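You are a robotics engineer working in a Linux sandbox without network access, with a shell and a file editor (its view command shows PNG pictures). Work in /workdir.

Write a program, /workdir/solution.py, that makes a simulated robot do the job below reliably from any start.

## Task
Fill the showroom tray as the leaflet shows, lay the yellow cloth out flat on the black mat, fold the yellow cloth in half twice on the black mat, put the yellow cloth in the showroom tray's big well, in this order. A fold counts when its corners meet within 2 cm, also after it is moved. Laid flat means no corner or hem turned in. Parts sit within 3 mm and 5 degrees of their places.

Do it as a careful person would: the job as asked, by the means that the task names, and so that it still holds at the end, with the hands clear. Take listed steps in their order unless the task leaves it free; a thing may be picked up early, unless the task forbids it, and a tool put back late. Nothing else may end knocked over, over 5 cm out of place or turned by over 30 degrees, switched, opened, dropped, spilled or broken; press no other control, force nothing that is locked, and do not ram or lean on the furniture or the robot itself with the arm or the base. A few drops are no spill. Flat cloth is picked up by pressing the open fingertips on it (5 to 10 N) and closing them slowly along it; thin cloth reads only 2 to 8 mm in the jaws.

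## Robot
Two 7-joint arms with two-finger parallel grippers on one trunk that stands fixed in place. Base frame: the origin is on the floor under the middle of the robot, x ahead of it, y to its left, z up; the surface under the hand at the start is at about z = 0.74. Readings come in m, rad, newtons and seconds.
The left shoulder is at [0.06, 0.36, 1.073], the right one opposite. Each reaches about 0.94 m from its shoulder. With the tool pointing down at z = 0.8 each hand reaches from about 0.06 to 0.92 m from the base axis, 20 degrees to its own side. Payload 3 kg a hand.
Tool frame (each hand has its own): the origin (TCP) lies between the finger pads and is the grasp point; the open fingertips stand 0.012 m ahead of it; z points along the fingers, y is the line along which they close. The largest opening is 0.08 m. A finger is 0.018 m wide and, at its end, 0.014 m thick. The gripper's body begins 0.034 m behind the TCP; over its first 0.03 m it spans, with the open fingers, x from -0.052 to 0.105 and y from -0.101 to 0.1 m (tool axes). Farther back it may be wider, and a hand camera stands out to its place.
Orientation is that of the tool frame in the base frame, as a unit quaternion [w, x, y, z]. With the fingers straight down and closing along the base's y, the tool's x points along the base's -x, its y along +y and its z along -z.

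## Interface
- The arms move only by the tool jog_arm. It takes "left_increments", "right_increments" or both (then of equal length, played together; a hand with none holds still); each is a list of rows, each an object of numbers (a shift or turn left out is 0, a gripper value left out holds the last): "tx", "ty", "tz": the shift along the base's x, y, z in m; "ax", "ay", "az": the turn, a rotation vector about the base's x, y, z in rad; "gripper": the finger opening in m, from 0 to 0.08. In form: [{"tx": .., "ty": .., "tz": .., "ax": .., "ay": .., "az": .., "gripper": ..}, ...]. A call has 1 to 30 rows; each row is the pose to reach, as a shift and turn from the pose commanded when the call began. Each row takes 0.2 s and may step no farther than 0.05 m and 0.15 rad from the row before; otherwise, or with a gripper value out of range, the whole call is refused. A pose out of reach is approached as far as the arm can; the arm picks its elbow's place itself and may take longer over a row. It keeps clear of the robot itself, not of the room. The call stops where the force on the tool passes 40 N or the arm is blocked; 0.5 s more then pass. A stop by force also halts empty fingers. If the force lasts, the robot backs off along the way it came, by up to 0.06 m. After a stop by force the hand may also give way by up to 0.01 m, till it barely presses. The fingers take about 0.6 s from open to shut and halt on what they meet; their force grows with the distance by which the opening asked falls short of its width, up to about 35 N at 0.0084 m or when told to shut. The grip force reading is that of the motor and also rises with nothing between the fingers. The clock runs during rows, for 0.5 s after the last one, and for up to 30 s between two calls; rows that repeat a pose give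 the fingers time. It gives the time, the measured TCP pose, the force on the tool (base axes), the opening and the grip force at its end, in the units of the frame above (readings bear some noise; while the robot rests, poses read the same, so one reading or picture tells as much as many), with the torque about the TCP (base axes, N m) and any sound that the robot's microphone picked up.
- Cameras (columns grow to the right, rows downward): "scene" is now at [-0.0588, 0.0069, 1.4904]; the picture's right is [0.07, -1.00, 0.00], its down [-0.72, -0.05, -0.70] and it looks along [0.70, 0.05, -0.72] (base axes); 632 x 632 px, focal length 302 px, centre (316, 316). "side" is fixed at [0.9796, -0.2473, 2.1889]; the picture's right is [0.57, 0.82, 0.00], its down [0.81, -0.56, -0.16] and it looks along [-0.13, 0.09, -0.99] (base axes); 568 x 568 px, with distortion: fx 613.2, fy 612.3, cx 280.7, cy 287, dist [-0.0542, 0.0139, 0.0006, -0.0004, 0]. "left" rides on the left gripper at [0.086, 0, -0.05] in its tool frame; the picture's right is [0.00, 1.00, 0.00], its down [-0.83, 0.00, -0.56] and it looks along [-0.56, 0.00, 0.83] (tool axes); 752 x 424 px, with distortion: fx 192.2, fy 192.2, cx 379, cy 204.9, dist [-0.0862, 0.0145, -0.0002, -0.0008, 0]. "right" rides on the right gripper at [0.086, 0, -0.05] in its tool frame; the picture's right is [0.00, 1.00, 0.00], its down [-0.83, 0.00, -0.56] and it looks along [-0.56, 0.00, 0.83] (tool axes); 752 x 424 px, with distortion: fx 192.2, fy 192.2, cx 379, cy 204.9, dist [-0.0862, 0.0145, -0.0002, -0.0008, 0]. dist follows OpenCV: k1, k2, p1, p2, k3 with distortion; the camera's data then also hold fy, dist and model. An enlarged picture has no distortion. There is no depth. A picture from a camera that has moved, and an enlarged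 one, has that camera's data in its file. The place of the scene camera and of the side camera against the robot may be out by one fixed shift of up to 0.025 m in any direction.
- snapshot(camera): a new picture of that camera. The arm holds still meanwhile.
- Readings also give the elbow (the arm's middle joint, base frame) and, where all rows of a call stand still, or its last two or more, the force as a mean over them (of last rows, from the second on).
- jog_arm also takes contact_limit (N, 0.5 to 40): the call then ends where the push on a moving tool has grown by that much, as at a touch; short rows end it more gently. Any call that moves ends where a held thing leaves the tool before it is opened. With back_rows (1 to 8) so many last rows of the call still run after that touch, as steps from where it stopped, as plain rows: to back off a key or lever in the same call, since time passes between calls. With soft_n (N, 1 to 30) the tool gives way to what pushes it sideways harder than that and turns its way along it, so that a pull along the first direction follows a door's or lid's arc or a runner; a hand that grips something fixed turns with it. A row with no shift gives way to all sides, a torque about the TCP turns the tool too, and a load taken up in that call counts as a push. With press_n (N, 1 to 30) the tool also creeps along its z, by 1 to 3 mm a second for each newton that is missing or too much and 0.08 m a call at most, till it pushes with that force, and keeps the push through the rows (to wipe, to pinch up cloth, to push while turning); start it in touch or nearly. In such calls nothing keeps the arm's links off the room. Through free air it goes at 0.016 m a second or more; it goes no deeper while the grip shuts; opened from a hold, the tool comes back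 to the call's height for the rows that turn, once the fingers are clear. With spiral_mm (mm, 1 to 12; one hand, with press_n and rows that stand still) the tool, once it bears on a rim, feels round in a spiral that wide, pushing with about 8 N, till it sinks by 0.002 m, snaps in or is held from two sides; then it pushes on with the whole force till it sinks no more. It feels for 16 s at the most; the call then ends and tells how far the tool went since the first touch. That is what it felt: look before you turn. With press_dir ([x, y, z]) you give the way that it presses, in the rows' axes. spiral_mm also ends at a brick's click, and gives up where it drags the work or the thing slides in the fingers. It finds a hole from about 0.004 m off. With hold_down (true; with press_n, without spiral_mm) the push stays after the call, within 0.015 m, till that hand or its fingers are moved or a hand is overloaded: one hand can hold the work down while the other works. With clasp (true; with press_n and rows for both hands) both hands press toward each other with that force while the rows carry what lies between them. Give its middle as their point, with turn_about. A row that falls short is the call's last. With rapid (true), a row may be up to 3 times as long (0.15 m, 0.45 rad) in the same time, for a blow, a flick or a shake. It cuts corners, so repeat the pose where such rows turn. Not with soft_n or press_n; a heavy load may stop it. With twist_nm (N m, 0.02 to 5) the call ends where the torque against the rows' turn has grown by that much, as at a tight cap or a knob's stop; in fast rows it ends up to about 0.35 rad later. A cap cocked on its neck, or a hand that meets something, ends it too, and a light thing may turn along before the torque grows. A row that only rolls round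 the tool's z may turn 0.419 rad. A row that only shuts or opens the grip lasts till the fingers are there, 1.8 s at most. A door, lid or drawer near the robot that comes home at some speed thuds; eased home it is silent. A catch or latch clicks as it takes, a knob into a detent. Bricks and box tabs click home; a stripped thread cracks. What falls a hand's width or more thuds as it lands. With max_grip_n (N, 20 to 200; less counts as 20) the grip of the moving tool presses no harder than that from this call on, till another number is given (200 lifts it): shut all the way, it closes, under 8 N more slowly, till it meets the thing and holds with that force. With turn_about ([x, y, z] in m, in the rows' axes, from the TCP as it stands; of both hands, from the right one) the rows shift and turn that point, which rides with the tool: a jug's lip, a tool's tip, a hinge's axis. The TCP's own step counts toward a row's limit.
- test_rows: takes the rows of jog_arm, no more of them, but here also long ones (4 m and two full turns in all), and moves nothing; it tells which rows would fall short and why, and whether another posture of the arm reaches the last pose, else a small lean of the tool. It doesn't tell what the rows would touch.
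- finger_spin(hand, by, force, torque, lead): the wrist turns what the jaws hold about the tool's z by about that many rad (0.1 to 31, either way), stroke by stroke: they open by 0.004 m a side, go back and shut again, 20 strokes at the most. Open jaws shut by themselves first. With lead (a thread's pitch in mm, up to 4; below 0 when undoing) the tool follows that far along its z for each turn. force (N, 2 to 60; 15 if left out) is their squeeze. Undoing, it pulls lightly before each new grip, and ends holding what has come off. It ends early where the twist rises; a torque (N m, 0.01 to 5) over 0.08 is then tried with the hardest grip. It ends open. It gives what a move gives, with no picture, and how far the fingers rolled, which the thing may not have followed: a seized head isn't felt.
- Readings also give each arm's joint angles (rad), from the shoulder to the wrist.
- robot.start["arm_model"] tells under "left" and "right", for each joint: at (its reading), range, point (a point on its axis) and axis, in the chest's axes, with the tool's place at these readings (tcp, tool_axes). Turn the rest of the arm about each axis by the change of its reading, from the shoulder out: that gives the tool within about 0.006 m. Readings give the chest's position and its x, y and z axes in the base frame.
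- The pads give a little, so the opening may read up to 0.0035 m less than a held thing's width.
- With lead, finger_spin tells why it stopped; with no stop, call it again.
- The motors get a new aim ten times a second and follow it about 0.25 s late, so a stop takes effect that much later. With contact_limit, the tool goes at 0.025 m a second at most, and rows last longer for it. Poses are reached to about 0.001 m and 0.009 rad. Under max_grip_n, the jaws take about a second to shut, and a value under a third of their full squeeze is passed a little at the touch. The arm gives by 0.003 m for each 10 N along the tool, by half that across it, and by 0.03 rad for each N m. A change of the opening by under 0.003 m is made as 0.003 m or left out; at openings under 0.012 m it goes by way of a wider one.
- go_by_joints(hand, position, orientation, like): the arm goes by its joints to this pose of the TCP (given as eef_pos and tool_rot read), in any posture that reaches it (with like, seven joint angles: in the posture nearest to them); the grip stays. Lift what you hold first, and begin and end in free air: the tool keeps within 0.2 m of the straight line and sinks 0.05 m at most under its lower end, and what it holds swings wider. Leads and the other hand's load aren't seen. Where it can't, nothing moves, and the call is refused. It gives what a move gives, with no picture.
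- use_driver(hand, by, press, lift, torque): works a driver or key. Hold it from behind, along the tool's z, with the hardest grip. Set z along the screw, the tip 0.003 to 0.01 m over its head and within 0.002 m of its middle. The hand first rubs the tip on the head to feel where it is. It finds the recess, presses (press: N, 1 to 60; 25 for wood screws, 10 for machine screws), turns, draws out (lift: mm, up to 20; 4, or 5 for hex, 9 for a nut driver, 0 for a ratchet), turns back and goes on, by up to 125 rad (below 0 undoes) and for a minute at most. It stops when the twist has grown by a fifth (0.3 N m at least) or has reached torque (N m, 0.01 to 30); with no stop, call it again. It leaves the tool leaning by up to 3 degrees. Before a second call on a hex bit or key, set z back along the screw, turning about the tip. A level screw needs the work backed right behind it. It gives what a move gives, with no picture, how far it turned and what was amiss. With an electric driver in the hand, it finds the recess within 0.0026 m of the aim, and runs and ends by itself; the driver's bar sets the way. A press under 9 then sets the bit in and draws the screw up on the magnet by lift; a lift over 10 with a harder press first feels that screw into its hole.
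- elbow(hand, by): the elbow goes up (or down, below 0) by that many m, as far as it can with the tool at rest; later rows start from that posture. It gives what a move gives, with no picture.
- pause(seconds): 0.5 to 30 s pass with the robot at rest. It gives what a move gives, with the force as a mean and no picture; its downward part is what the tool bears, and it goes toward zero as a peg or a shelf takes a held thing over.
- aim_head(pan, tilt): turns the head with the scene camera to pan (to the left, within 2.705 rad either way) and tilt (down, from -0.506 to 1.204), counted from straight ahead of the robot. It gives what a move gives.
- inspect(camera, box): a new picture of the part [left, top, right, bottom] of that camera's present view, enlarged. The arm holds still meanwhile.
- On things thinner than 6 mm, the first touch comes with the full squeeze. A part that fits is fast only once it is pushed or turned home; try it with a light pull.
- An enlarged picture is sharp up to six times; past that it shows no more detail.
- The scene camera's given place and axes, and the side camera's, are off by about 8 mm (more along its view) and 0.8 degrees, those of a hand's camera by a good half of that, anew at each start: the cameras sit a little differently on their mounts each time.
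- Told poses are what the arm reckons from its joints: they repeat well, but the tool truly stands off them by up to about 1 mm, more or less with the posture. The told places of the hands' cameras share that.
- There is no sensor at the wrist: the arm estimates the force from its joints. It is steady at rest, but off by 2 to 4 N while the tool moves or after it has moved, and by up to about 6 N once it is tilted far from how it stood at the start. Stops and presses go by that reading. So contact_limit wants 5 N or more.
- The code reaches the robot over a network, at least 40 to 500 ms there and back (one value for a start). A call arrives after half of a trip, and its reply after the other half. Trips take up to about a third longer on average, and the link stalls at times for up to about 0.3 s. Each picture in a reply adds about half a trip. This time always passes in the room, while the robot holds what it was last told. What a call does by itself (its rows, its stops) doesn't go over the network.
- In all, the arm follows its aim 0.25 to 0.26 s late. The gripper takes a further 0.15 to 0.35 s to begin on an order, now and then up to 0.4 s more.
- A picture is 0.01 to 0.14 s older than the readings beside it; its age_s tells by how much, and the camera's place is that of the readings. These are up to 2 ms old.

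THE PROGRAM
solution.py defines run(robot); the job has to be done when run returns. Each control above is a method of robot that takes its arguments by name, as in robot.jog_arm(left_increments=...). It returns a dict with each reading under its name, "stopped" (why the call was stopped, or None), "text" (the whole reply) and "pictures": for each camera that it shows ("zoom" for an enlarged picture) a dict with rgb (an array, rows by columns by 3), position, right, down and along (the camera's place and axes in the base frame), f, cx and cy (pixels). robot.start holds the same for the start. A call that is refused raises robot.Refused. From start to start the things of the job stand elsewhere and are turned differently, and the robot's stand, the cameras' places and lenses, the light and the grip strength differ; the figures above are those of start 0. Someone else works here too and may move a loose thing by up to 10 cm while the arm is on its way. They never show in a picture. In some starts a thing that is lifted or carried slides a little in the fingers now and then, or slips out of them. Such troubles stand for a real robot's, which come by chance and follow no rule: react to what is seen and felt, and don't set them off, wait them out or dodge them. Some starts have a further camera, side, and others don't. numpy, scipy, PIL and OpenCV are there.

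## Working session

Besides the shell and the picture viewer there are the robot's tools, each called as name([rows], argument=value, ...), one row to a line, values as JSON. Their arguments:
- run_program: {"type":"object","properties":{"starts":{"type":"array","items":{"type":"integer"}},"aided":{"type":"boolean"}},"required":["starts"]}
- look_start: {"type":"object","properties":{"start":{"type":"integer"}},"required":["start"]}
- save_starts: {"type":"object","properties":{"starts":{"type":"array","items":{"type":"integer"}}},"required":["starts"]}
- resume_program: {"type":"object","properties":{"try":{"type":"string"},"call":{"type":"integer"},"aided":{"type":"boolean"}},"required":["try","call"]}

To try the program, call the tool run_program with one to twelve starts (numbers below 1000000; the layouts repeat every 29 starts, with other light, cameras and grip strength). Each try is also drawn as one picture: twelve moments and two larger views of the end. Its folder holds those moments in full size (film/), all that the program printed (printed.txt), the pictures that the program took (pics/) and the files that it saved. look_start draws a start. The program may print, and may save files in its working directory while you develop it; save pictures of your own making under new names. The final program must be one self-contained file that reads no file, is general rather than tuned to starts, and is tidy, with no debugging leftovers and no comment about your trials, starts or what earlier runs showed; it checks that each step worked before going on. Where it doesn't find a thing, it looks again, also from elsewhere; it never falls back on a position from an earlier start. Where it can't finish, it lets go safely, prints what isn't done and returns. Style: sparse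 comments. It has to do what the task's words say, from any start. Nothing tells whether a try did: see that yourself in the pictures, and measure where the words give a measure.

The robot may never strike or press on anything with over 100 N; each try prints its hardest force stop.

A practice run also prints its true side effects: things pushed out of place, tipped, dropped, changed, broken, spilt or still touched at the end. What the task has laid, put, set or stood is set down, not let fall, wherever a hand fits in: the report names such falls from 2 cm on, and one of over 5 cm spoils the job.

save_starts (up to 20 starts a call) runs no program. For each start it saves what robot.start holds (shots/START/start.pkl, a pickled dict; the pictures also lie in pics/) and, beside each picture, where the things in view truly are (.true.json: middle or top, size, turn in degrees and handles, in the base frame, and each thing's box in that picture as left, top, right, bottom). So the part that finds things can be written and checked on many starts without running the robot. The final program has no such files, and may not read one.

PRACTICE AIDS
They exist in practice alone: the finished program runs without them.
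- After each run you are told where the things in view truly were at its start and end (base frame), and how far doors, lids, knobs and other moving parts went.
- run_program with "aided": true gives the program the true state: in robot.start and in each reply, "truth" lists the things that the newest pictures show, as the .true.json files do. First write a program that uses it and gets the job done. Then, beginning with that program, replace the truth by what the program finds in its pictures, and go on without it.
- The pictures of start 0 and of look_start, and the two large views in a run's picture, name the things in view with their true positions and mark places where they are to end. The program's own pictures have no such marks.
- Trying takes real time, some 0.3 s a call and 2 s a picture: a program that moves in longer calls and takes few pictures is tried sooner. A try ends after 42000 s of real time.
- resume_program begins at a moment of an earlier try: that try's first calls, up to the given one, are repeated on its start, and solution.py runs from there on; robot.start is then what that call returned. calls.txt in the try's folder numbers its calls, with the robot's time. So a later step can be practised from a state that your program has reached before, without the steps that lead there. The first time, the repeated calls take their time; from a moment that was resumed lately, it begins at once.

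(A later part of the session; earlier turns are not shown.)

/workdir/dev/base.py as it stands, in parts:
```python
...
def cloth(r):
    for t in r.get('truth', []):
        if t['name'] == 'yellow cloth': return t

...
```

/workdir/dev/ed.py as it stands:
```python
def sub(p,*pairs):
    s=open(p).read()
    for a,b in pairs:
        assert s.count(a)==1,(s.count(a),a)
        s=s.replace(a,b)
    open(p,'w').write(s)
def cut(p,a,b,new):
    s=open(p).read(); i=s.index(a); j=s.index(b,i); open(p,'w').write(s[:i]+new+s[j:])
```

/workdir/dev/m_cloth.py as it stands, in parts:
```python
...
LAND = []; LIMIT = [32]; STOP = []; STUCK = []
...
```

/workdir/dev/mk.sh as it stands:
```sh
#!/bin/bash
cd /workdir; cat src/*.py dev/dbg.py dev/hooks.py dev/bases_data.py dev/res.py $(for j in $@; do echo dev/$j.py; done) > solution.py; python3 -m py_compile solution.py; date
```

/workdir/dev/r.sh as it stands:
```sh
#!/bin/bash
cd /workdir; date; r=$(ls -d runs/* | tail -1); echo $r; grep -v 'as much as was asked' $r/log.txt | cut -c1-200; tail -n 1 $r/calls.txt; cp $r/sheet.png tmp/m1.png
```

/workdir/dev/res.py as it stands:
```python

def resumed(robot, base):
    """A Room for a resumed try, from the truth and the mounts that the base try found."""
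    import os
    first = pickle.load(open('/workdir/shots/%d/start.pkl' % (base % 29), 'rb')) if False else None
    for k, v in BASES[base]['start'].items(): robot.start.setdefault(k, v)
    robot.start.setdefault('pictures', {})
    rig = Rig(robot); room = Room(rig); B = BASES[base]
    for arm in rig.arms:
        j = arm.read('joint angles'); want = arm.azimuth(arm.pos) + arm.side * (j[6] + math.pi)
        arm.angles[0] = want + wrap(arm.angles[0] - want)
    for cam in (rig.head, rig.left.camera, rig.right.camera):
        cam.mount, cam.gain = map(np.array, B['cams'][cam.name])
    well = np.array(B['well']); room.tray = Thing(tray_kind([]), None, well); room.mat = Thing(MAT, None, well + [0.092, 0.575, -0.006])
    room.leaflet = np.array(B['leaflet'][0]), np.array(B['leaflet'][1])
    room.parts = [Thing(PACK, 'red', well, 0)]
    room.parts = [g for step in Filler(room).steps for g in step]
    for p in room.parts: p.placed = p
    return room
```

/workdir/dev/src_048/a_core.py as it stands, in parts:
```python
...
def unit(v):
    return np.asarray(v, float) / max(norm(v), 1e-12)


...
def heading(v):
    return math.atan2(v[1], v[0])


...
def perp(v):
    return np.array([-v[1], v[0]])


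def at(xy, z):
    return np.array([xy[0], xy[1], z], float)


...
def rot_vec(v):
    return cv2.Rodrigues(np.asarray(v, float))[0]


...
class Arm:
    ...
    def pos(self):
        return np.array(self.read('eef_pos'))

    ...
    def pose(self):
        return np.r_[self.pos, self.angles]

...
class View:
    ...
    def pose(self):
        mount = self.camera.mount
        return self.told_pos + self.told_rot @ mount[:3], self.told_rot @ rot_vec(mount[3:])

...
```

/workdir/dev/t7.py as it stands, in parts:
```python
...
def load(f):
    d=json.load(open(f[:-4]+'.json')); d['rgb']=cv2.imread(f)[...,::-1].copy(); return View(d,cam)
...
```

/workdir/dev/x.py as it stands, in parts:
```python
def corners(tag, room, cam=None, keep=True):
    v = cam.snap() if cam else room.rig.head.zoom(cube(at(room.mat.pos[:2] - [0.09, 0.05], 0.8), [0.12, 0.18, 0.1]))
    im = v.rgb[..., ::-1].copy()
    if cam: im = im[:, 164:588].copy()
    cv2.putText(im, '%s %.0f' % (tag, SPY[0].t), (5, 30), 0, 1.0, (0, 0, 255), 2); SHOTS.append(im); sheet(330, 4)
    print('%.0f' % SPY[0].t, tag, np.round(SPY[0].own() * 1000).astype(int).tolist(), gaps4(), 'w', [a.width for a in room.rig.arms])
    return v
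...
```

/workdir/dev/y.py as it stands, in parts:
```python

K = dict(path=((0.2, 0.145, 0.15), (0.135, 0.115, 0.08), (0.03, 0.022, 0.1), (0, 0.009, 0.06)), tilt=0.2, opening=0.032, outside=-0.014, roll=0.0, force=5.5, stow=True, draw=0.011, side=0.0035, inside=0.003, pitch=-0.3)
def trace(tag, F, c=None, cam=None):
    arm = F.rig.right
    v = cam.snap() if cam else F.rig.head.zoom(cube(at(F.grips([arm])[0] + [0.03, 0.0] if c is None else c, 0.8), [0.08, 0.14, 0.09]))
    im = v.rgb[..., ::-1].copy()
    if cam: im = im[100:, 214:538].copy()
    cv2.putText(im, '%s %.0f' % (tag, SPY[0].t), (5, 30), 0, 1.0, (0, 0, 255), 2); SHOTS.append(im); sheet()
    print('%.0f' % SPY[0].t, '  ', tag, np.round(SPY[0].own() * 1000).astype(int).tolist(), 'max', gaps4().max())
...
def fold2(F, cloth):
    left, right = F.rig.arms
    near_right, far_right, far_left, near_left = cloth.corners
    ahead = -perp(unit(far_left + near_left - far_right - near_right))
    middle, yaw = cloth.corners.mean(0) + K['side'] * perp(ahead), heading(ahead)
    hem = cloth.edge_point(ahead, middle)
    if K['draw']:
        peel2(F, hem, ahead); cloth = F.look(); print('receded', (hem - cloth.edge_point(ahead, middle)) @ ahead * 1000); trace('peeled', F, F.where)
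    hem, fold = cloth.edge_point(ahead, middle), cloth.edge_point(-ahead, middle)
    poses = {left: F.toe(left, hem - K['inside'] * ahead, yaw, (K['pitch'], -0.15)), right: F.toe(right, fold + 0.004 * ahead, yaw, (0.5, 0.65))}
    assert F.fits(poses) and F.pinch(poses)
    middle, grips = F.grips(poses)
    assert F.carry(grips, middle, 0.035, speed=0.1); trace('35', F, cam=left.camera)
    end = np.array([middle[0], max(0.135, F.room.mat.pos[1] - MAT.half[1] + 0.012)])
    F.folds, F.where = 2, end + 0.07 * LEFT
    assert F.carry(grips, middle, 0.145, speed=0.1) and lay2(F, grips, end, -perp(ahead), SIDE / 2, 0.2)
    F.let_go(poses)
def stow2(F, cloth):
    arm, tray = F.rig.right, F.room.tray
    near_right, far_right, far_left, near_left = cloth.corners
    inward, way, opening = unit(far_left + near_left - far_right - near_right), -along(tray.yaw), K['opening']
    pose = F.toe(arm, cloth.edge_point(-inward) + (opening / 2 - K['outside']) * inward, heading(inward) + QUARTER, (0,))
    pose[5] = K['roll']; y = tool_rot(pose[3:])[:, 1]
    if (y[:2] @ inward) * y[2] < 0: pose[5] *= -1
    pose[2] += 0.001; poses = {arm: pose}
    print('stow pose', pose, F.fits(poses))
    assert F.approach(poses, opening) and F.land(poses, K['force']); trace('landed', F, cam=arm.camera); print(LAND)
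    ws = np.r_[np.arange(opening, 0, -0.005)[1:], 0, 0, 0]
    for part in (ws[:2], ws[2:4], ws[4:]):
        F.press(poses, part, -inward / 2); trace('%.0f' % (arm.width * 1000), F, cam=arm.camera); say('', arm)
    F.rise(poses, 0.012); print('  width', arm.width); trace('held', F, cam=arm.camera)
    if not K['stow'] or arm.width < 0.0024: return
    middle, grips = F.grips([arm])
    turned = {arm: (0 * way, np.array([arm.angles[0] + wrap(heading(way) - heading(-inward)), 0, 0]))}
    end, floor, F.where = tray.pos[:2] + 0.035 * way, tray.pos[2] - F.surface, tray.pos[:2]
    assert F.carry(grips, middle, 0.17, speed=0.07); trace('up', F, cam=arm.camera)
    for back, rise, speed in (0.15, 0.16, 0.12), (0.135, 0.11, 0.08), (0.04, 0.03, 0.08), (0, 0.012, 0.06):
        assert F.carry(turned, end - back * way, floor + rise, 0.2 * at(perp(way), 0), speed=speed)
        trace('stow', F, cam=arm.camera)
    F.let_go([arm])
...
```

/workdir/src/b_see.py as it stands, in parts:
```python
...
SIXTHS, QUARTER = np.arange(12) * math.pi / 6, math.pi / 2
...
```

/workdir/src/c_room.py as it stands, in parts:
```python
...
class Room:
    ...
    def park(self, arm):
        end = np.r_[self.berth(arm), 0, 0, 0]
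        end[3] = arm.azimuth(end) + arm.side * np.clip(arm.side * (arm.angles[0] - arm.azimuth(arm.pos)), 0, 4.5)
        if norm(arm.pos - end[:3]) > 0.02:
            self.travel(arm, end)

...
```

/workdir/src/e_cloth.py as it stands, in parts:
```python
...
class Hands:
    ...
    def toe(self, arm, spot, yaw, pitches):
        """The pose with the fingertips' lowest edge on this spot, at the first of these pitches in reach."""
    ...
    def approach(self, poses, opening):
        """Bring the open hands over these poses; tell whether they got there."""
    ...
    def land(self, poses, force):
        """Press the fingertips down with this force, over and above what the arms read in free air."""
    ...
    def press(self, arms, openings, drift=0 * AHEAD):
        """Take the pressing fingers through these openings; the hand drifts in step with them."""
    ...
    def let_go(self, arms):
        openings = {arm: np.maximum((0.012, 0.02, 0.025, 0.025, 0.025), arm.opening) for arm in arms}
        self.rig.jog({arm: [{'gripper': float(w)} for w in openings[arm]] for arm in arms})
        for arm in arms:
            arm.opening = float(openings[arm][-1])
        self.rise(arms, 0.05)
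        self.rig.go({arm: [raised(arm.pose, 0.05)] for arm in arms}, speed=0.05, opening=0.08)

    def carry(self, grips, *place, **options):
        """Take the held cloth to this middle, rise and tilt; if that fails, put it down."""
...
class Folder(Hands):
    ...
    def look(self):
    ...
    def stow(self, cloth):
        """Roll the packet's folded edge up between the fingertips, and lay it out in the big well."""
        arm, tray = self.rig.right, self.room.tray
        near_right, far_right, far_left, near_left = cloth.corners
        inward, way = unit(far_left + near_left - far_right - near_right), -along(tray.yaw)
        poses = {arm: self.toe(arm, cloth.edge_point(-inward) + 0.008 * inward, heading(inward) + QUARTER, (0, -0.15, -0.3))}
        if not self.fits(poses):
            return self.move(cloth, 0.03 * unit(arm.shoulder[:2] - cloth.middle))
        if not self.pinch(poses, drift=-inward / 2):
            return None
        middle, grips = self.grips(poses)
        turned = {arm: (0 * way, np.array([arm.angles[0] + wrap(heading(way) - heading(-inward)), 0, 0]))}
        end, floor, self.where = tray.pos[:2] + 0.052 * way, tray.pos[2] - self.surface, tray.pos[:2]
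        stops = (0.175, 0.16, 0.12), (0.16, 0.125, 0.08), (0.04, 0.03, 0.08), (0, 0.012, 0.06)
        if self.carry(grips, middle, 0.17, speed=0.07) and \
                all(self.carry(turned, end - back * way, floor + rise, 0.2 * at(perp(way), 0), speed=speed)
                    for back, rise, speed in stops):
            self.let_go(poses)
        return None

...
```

```bash
cd /workdir && dev/r.sh
```

```text
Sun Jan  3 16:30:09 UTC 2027
runs/055_start141
1576 LOOK f1 54% at [628 106] sides [135 279 135 272] diag [305 308] dent 6 bulge 10 | open 0.51 gaps [273   2 274  12 275 272] top 0.753
1595 LOOK f1 53% at [626 106] sides [136 275 134 271] diag [304 306] dent 5 bulge 7 | open 0.51 gaps [268   5 274  11 273 269] top 0.755
receded 3.3419283830304596
1595    peeled [[685, -29, 751], [692, 239, 744], [692, 244, 743], [693, -30, 743]] max 274
    pinched 0.0019 0.0019 | 6:7.9/0.4 6:6.6/-0.5,6.2/0.2
1617    35 [[683, -4, 751], [699, 215, 744], [700, 222, 743], [694, -5, 743]] max 227
1619    hang [[680, 100, 765], [695, 124, 775], [697, 122, 763], [692, 108, 762]] max 30
1622    lay [[683, 310, 765], [697, 346, 778], [702, 334, 768], [692, 315, 764]] max 41
1624    lay [[682, 278, 742], [698, 299, 748], [702, 300, 743], [692, 297, 748]] max 30
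1627    lay [[687, 270, 743], [699, 280, 745], [701, 282, 743], [693, 283, 744]] max 18
1629    lay [[685, 252, 743], [696, 248, 747], [699, 254, 746], [690, 259, 747]] max 14
1644 LOOK f2 28% at [629 191] sides [126 140 149 128] diag [189 194] dent 2 bulge 11 | open 0.27 gaps [13  8 11 10 16 13] top 0.769
1644    packet [[685, 252, 743], [697, 249, 746], [700, 256, 745], [690, 260, 745]] max 16
stow pose [ 0.6301  0.138   0.7575 -3.1194  0.     -0.05  ] True
1657    landed [[685, 252, 743], [697, 250, 746], [700, 256, 745], [690, 260, 745]] max 16
['6:4.2/-1.0']
1659    35 [[685, 252, 743], [698, 247, 747], [700, 255, 745], [690, 260, 746]] max 15
 1659.0 [0.6305 0.1448 0.7559] [-3.12 -0.   -0.05] F [0.0, -4.0, 5.6] w 0.0346 None
1661    25 [[685, 252, 743], [698, 248, 746], [700, 255, 745], [690, 260, 745]] max 15
 1661.1 [0.6297 0.1504 0.7561] [-3.12 -0.   -0.05] F [-0.1, -3.2, 4.7] w 0.0247 None
1663    15 [[687, 253, 743], [700, 248, 746], [702, 255, 744], [693, 261, 745]] max 15
 1663.2 [0.6306 0.1551 0.7563] [-3.12 -0.   -0.06] F [-0.2, -4.3, 7.9] w 0.0154 None
1665    2 [[688, 253, 743], [700, 251, 745], [703, 259, 743], [693, 265, 743]] max 16
 1665.3 [0.6298 0.1635 0.7567] [-3.12 -0.   -0.05] F [1.7, -3.0, 6.1] w 0.0024 None
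  width 0.0024
1667    held [[688, 253, 743], [700, 251, 745], [703, 259, 743], [693, 265, 743]] max 16
1670    up [[666, 160, 786], [681, 189, 817], [681, 181, 804], [665, 170, 786]] max 45
1677    stow [[764, -481, 781], [796, -489, 816], [789, -489, 802], [773, -474, 781]] max 48
1679    stow [[743, -482, 748], [779, -489, 780], [772, -489, 767], [762, -472, 759]] max 49
1682    stow [[723, -480, 771], [712, -502, 758], [722, -502, 762], [720, -471, 783]] max 41
1684    stow [[707, -478, 752], [680, -501, 750], [692, -503, 749], [709, -471, 763]] max 44
1704 LOOK f2 29% at [ 634 -431] sides [146 131 137 131] diag [196 189] dent 1 bulge 23 | open 0.27 gaps [35 11 39 13 29 44] top 0.771
1704    end [[707, -478, 752], [681, -502, 750], [692, -503, 749], [710, -471, 763]] max 44
833 1705.4 s inspect
```

View /workdir/tmp/m1.png

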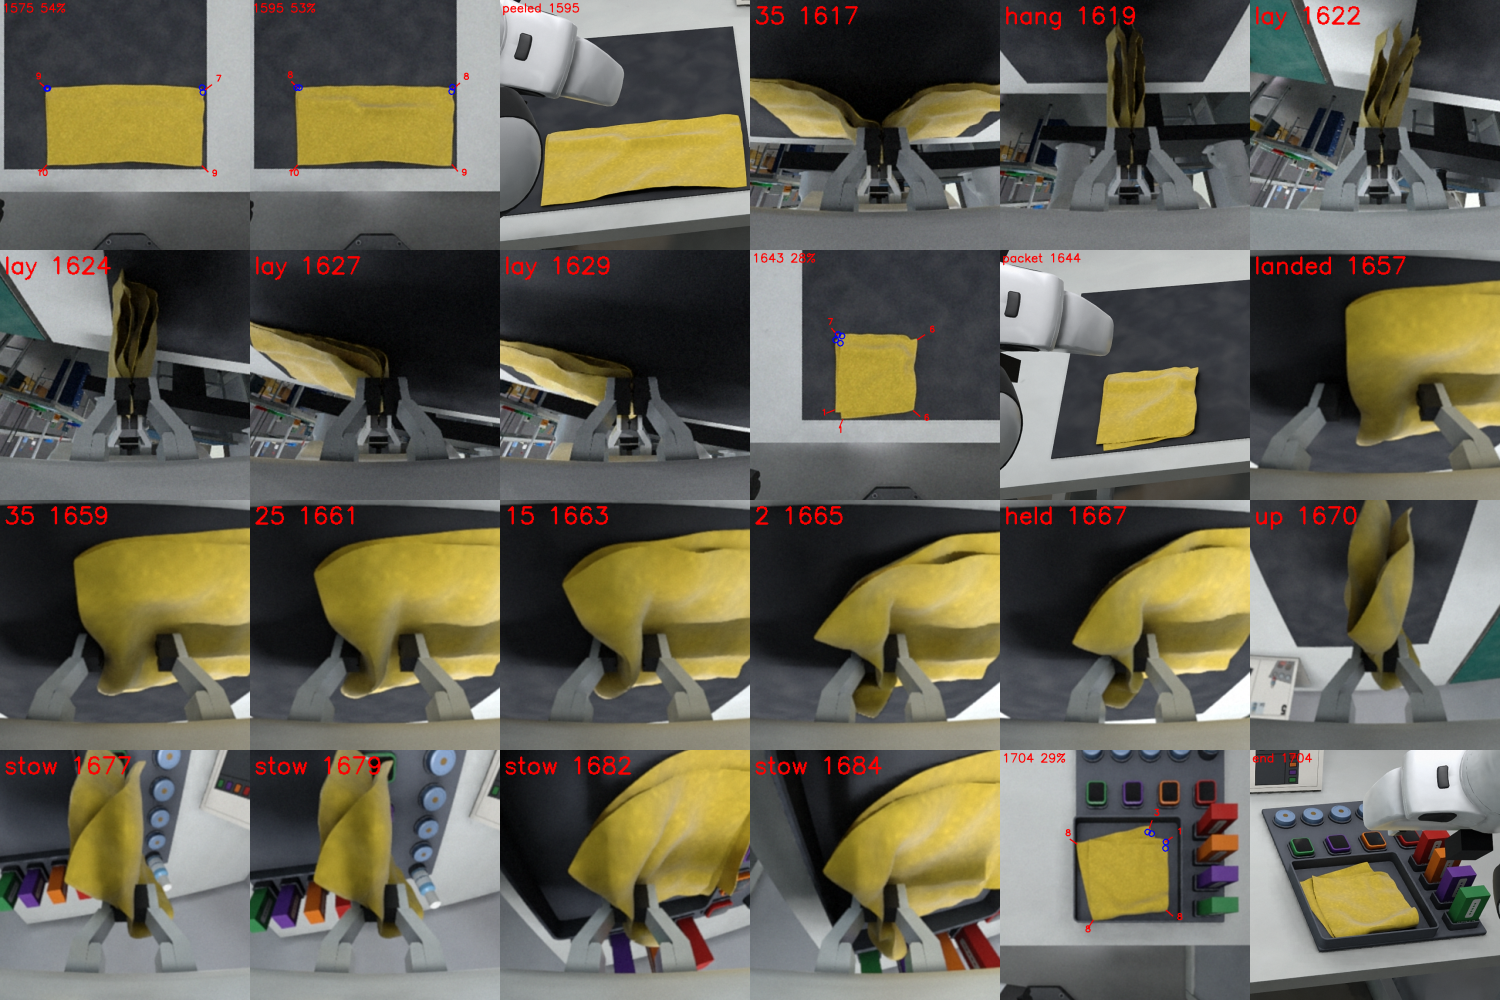

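```bash
cd /workdir && grep -n ' 164[0-9]\.' runs/055_start141/calls.txt; cat > /tmp/p.py <<'EOF'
import sys; sys.path.insert(0, 'dev')
from ed import *
sub('dev/y.py',
("opening=0.05, outside=0.008, roll=0.05", "opening=0.032, outside=-0.014, roll=0.0"),
("    pose[2] += 0.002; poses", "    pose[2] += 0.001; poses"),
("for part in (ws[:3], ws[3:5], ws[5:7], ws[7:]):", "for part in (ws[:2], ws[2:4], ws[4:]):"),
("tray.pos[:2] + 0.052 * way", "tray.pos[:2] + 0.035 * way"),
("(0.175, 0.16, 0.12), (0.16, 0.125, 0.08), (0.04, 0.03, 0.08), (0, 0.012, 0.06)", "(0.15, 0.16, 0.12), (0.135, 0.11, 0.08), (0.04, 0.03, 0.08), (0, 0.012, 0.06)"),
("    cloth = F.look(); Folder.lay = lay2\n    fold2(F, cloth); cloth = F.look(); trace('packet', F, F.where)\n",
 "    cloth = F.look()\n    if cloth.area > 0.03: fold2(F, cloth); cloth = F.look(); trace('packet', F, F.where)\n"))
EOF
python3 /tmp/p.py && dev/mk.sh m_cloth y
```

```text
797:797 1640.3 s jog_arm
798:798 1643.6 s jog_arm
799:799 1643.8 s inspect
800:800 1644.3 s inspect
801:801 1647.1 s jog_arm
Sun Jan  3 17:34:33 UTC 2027
```

resume_program(try="055_start141", call=800, aided=true)

```text
start 141: the program ran to its end; ended at 1667 s after 17 calls; force stops 0; side effects: sh cloth is still touched; picture: runs/056_start141/film.png
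truly, at the start (base frame, m): small cleaner bottle middle [0.7, -0.139, 0.78], turned -57.0 degrees; round watch charger middle [0.719, -0.221, 0.746], turned -172.0 degrees; green watch head middle [0.711, -0.277, 0.745], turned -95.0 degrees; green strap pack middle [0.725, -0.078, 0.772], turned 103.0 degrees; round watch charger middle [0.537, -0.004, 0.748], turned 60.0 degrees; purple watch head middle [0.797, -0.142, 0.745], turned 11.0 degrees; purple strap pack middle [0.798, -0.236, 0.772], turned -89.0 degrees; round watch charger middle [0.656, -0.08, 0.746], turned -99.0 degrees; orange watch head middle [0.641, -0.168, 0.745], turned 11.0 degrees; orange strap pack middle [0.593, -0.121, 0.772], turned -97.0 degrees; round watch charger middle [0.864, -0.276, 0.746], turned -86.0 degrees; red watch head middle [0.534, -0.091, 0.745], turned 121.0 degrees; red strap pack middle [0.627, -0.306, 0.772], turned 40.0 degrees; yellow cloth middle [0.773, 0.19, 0.761], its own corners [[0.734, 0.28, 0.743], [0.747, 0.196, 0.743], [0.785, 0.069, 0.743], [0.702, 0.177, 0.755]], 26% lying open; black mat top [0.73, 0.14, 0.742], turned -90.0 degrees; showroom tray's big well top [0.638, -0.435, 0.748], turned -90.0 degrees
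truly, at the end (base frame, m): small cleaner bottle middle [0.848, -0.575, 0.788], turned -57.0 degrees; round watch charger middle [0.848, -0.475, 0.754], turned -172.0 degrees; green watch head middle [0.77, -0.383, 0.753], turned -90.0 degrees; green strap pack middle [0.574, -0.571, 0.78], turned 90.0 degrees; round watch charger middle [0.848, -0.375, 0.754], turned 59.0 degrees; purple watch head middle [0.77, -0.444, 0.753], turned -89.0 degrees; purple strap pack middle [0.618, -0.571, 0.78], turned -90.0 degrees; round watch charger middle [0.848, -0.525, 0.754], turned -144.0 degrees; orange watch head middle [0.77, -0.506, 0.753], turned -90.0 degrees; orange strap pack middle [0.662, -0.571, 0.78], turned -90.0 degrees; round watch charger middle [0.847, -0.425, 0.754], turned -131.0 degrees; red watch head middle [0.77, -0.568, 0.753], turned -89.0 degrees; red strap pack middle [0.706, -0.57, 0.78], turned 90.0 degrees; yellow cloth middle [0.63, 0.199, 0.749], its own corners [[0.685, 0.252, 0.743], [0.696, 0.257, 0.746], [0.698, 0.263, 0.744], [0.688, 0.266, 0.744]], 23% lying open; black mat top [0.73, 0.14, 0.742], turned -90.0 degrees; showroom tray's big well top [0.638, -0.435, 0.748], turned -90.0 degrees
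None
```

```bash
cd /workdir && dev/r.sh
```

```text
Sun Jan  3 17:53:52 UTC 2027
runs/056_start141
1646 LOOK f1 28% at [629 193] sides [128 139 147 126] diag [189 192] dent 1 bulge 12 | open 0.27 gaps [13  8 11 10 16 13] top 0.769
stow pose [ 0.63    0.1533  0.7565 -3.1167  0.      0.    ] True
1659    landed [[685, 252, 743], [697, 248, 747], [700, 256, 745], [690, 260, 746]] max 16
['7:5.7/0.6']
1661    22 [[685, 252, 743], [698, 251, 747], [700, 257, 746], [690, 260, 746]] max 16
 1661.0 [0.6308 0.1589 0.7569] [-3.12 -0.   -0.01] F [0.7, -1.6, 6.2] w 0.0216 None
1663    12 [[685, 252, 743], [697, 252, 747], [700, 258, 746], [690, 261, 747]] max 16
 1663.0 [0.6312 0.1632 0.7568] [-3.12 -0.   -0.  ] F [-0.6, -4.7, 8.9] w 0.012 None
1665    2 [[685, 252, 743], [698, 253, 746], [700, 259, 744], [690, 263, 744]] max 17
 1665.2 [0.6306 0.1693 0.7568] [-3.12 -0.01 -0.  ] F [0.0, -4.2, 7.2] w 0.0017 None
  width 0.0017
1667    held [[685, 252, 743], [696, 257, 746], [698, 263, 744], [688, 266, 744]] max 17
817 1667.0 s snapshot
```

View /workdir/tmp/m1.png

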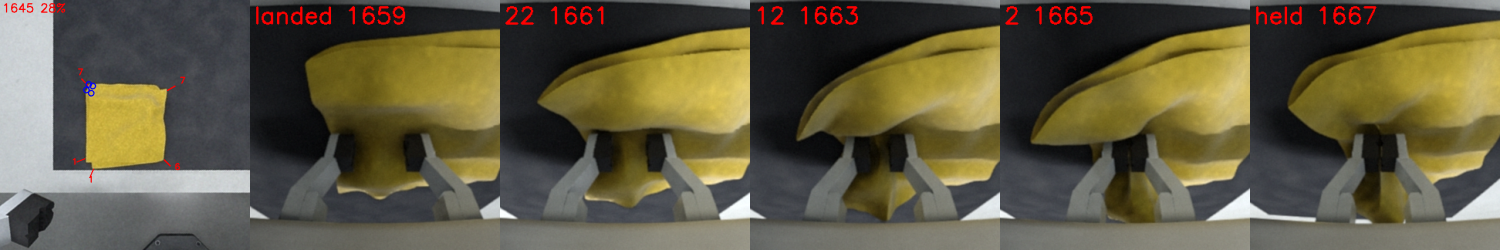

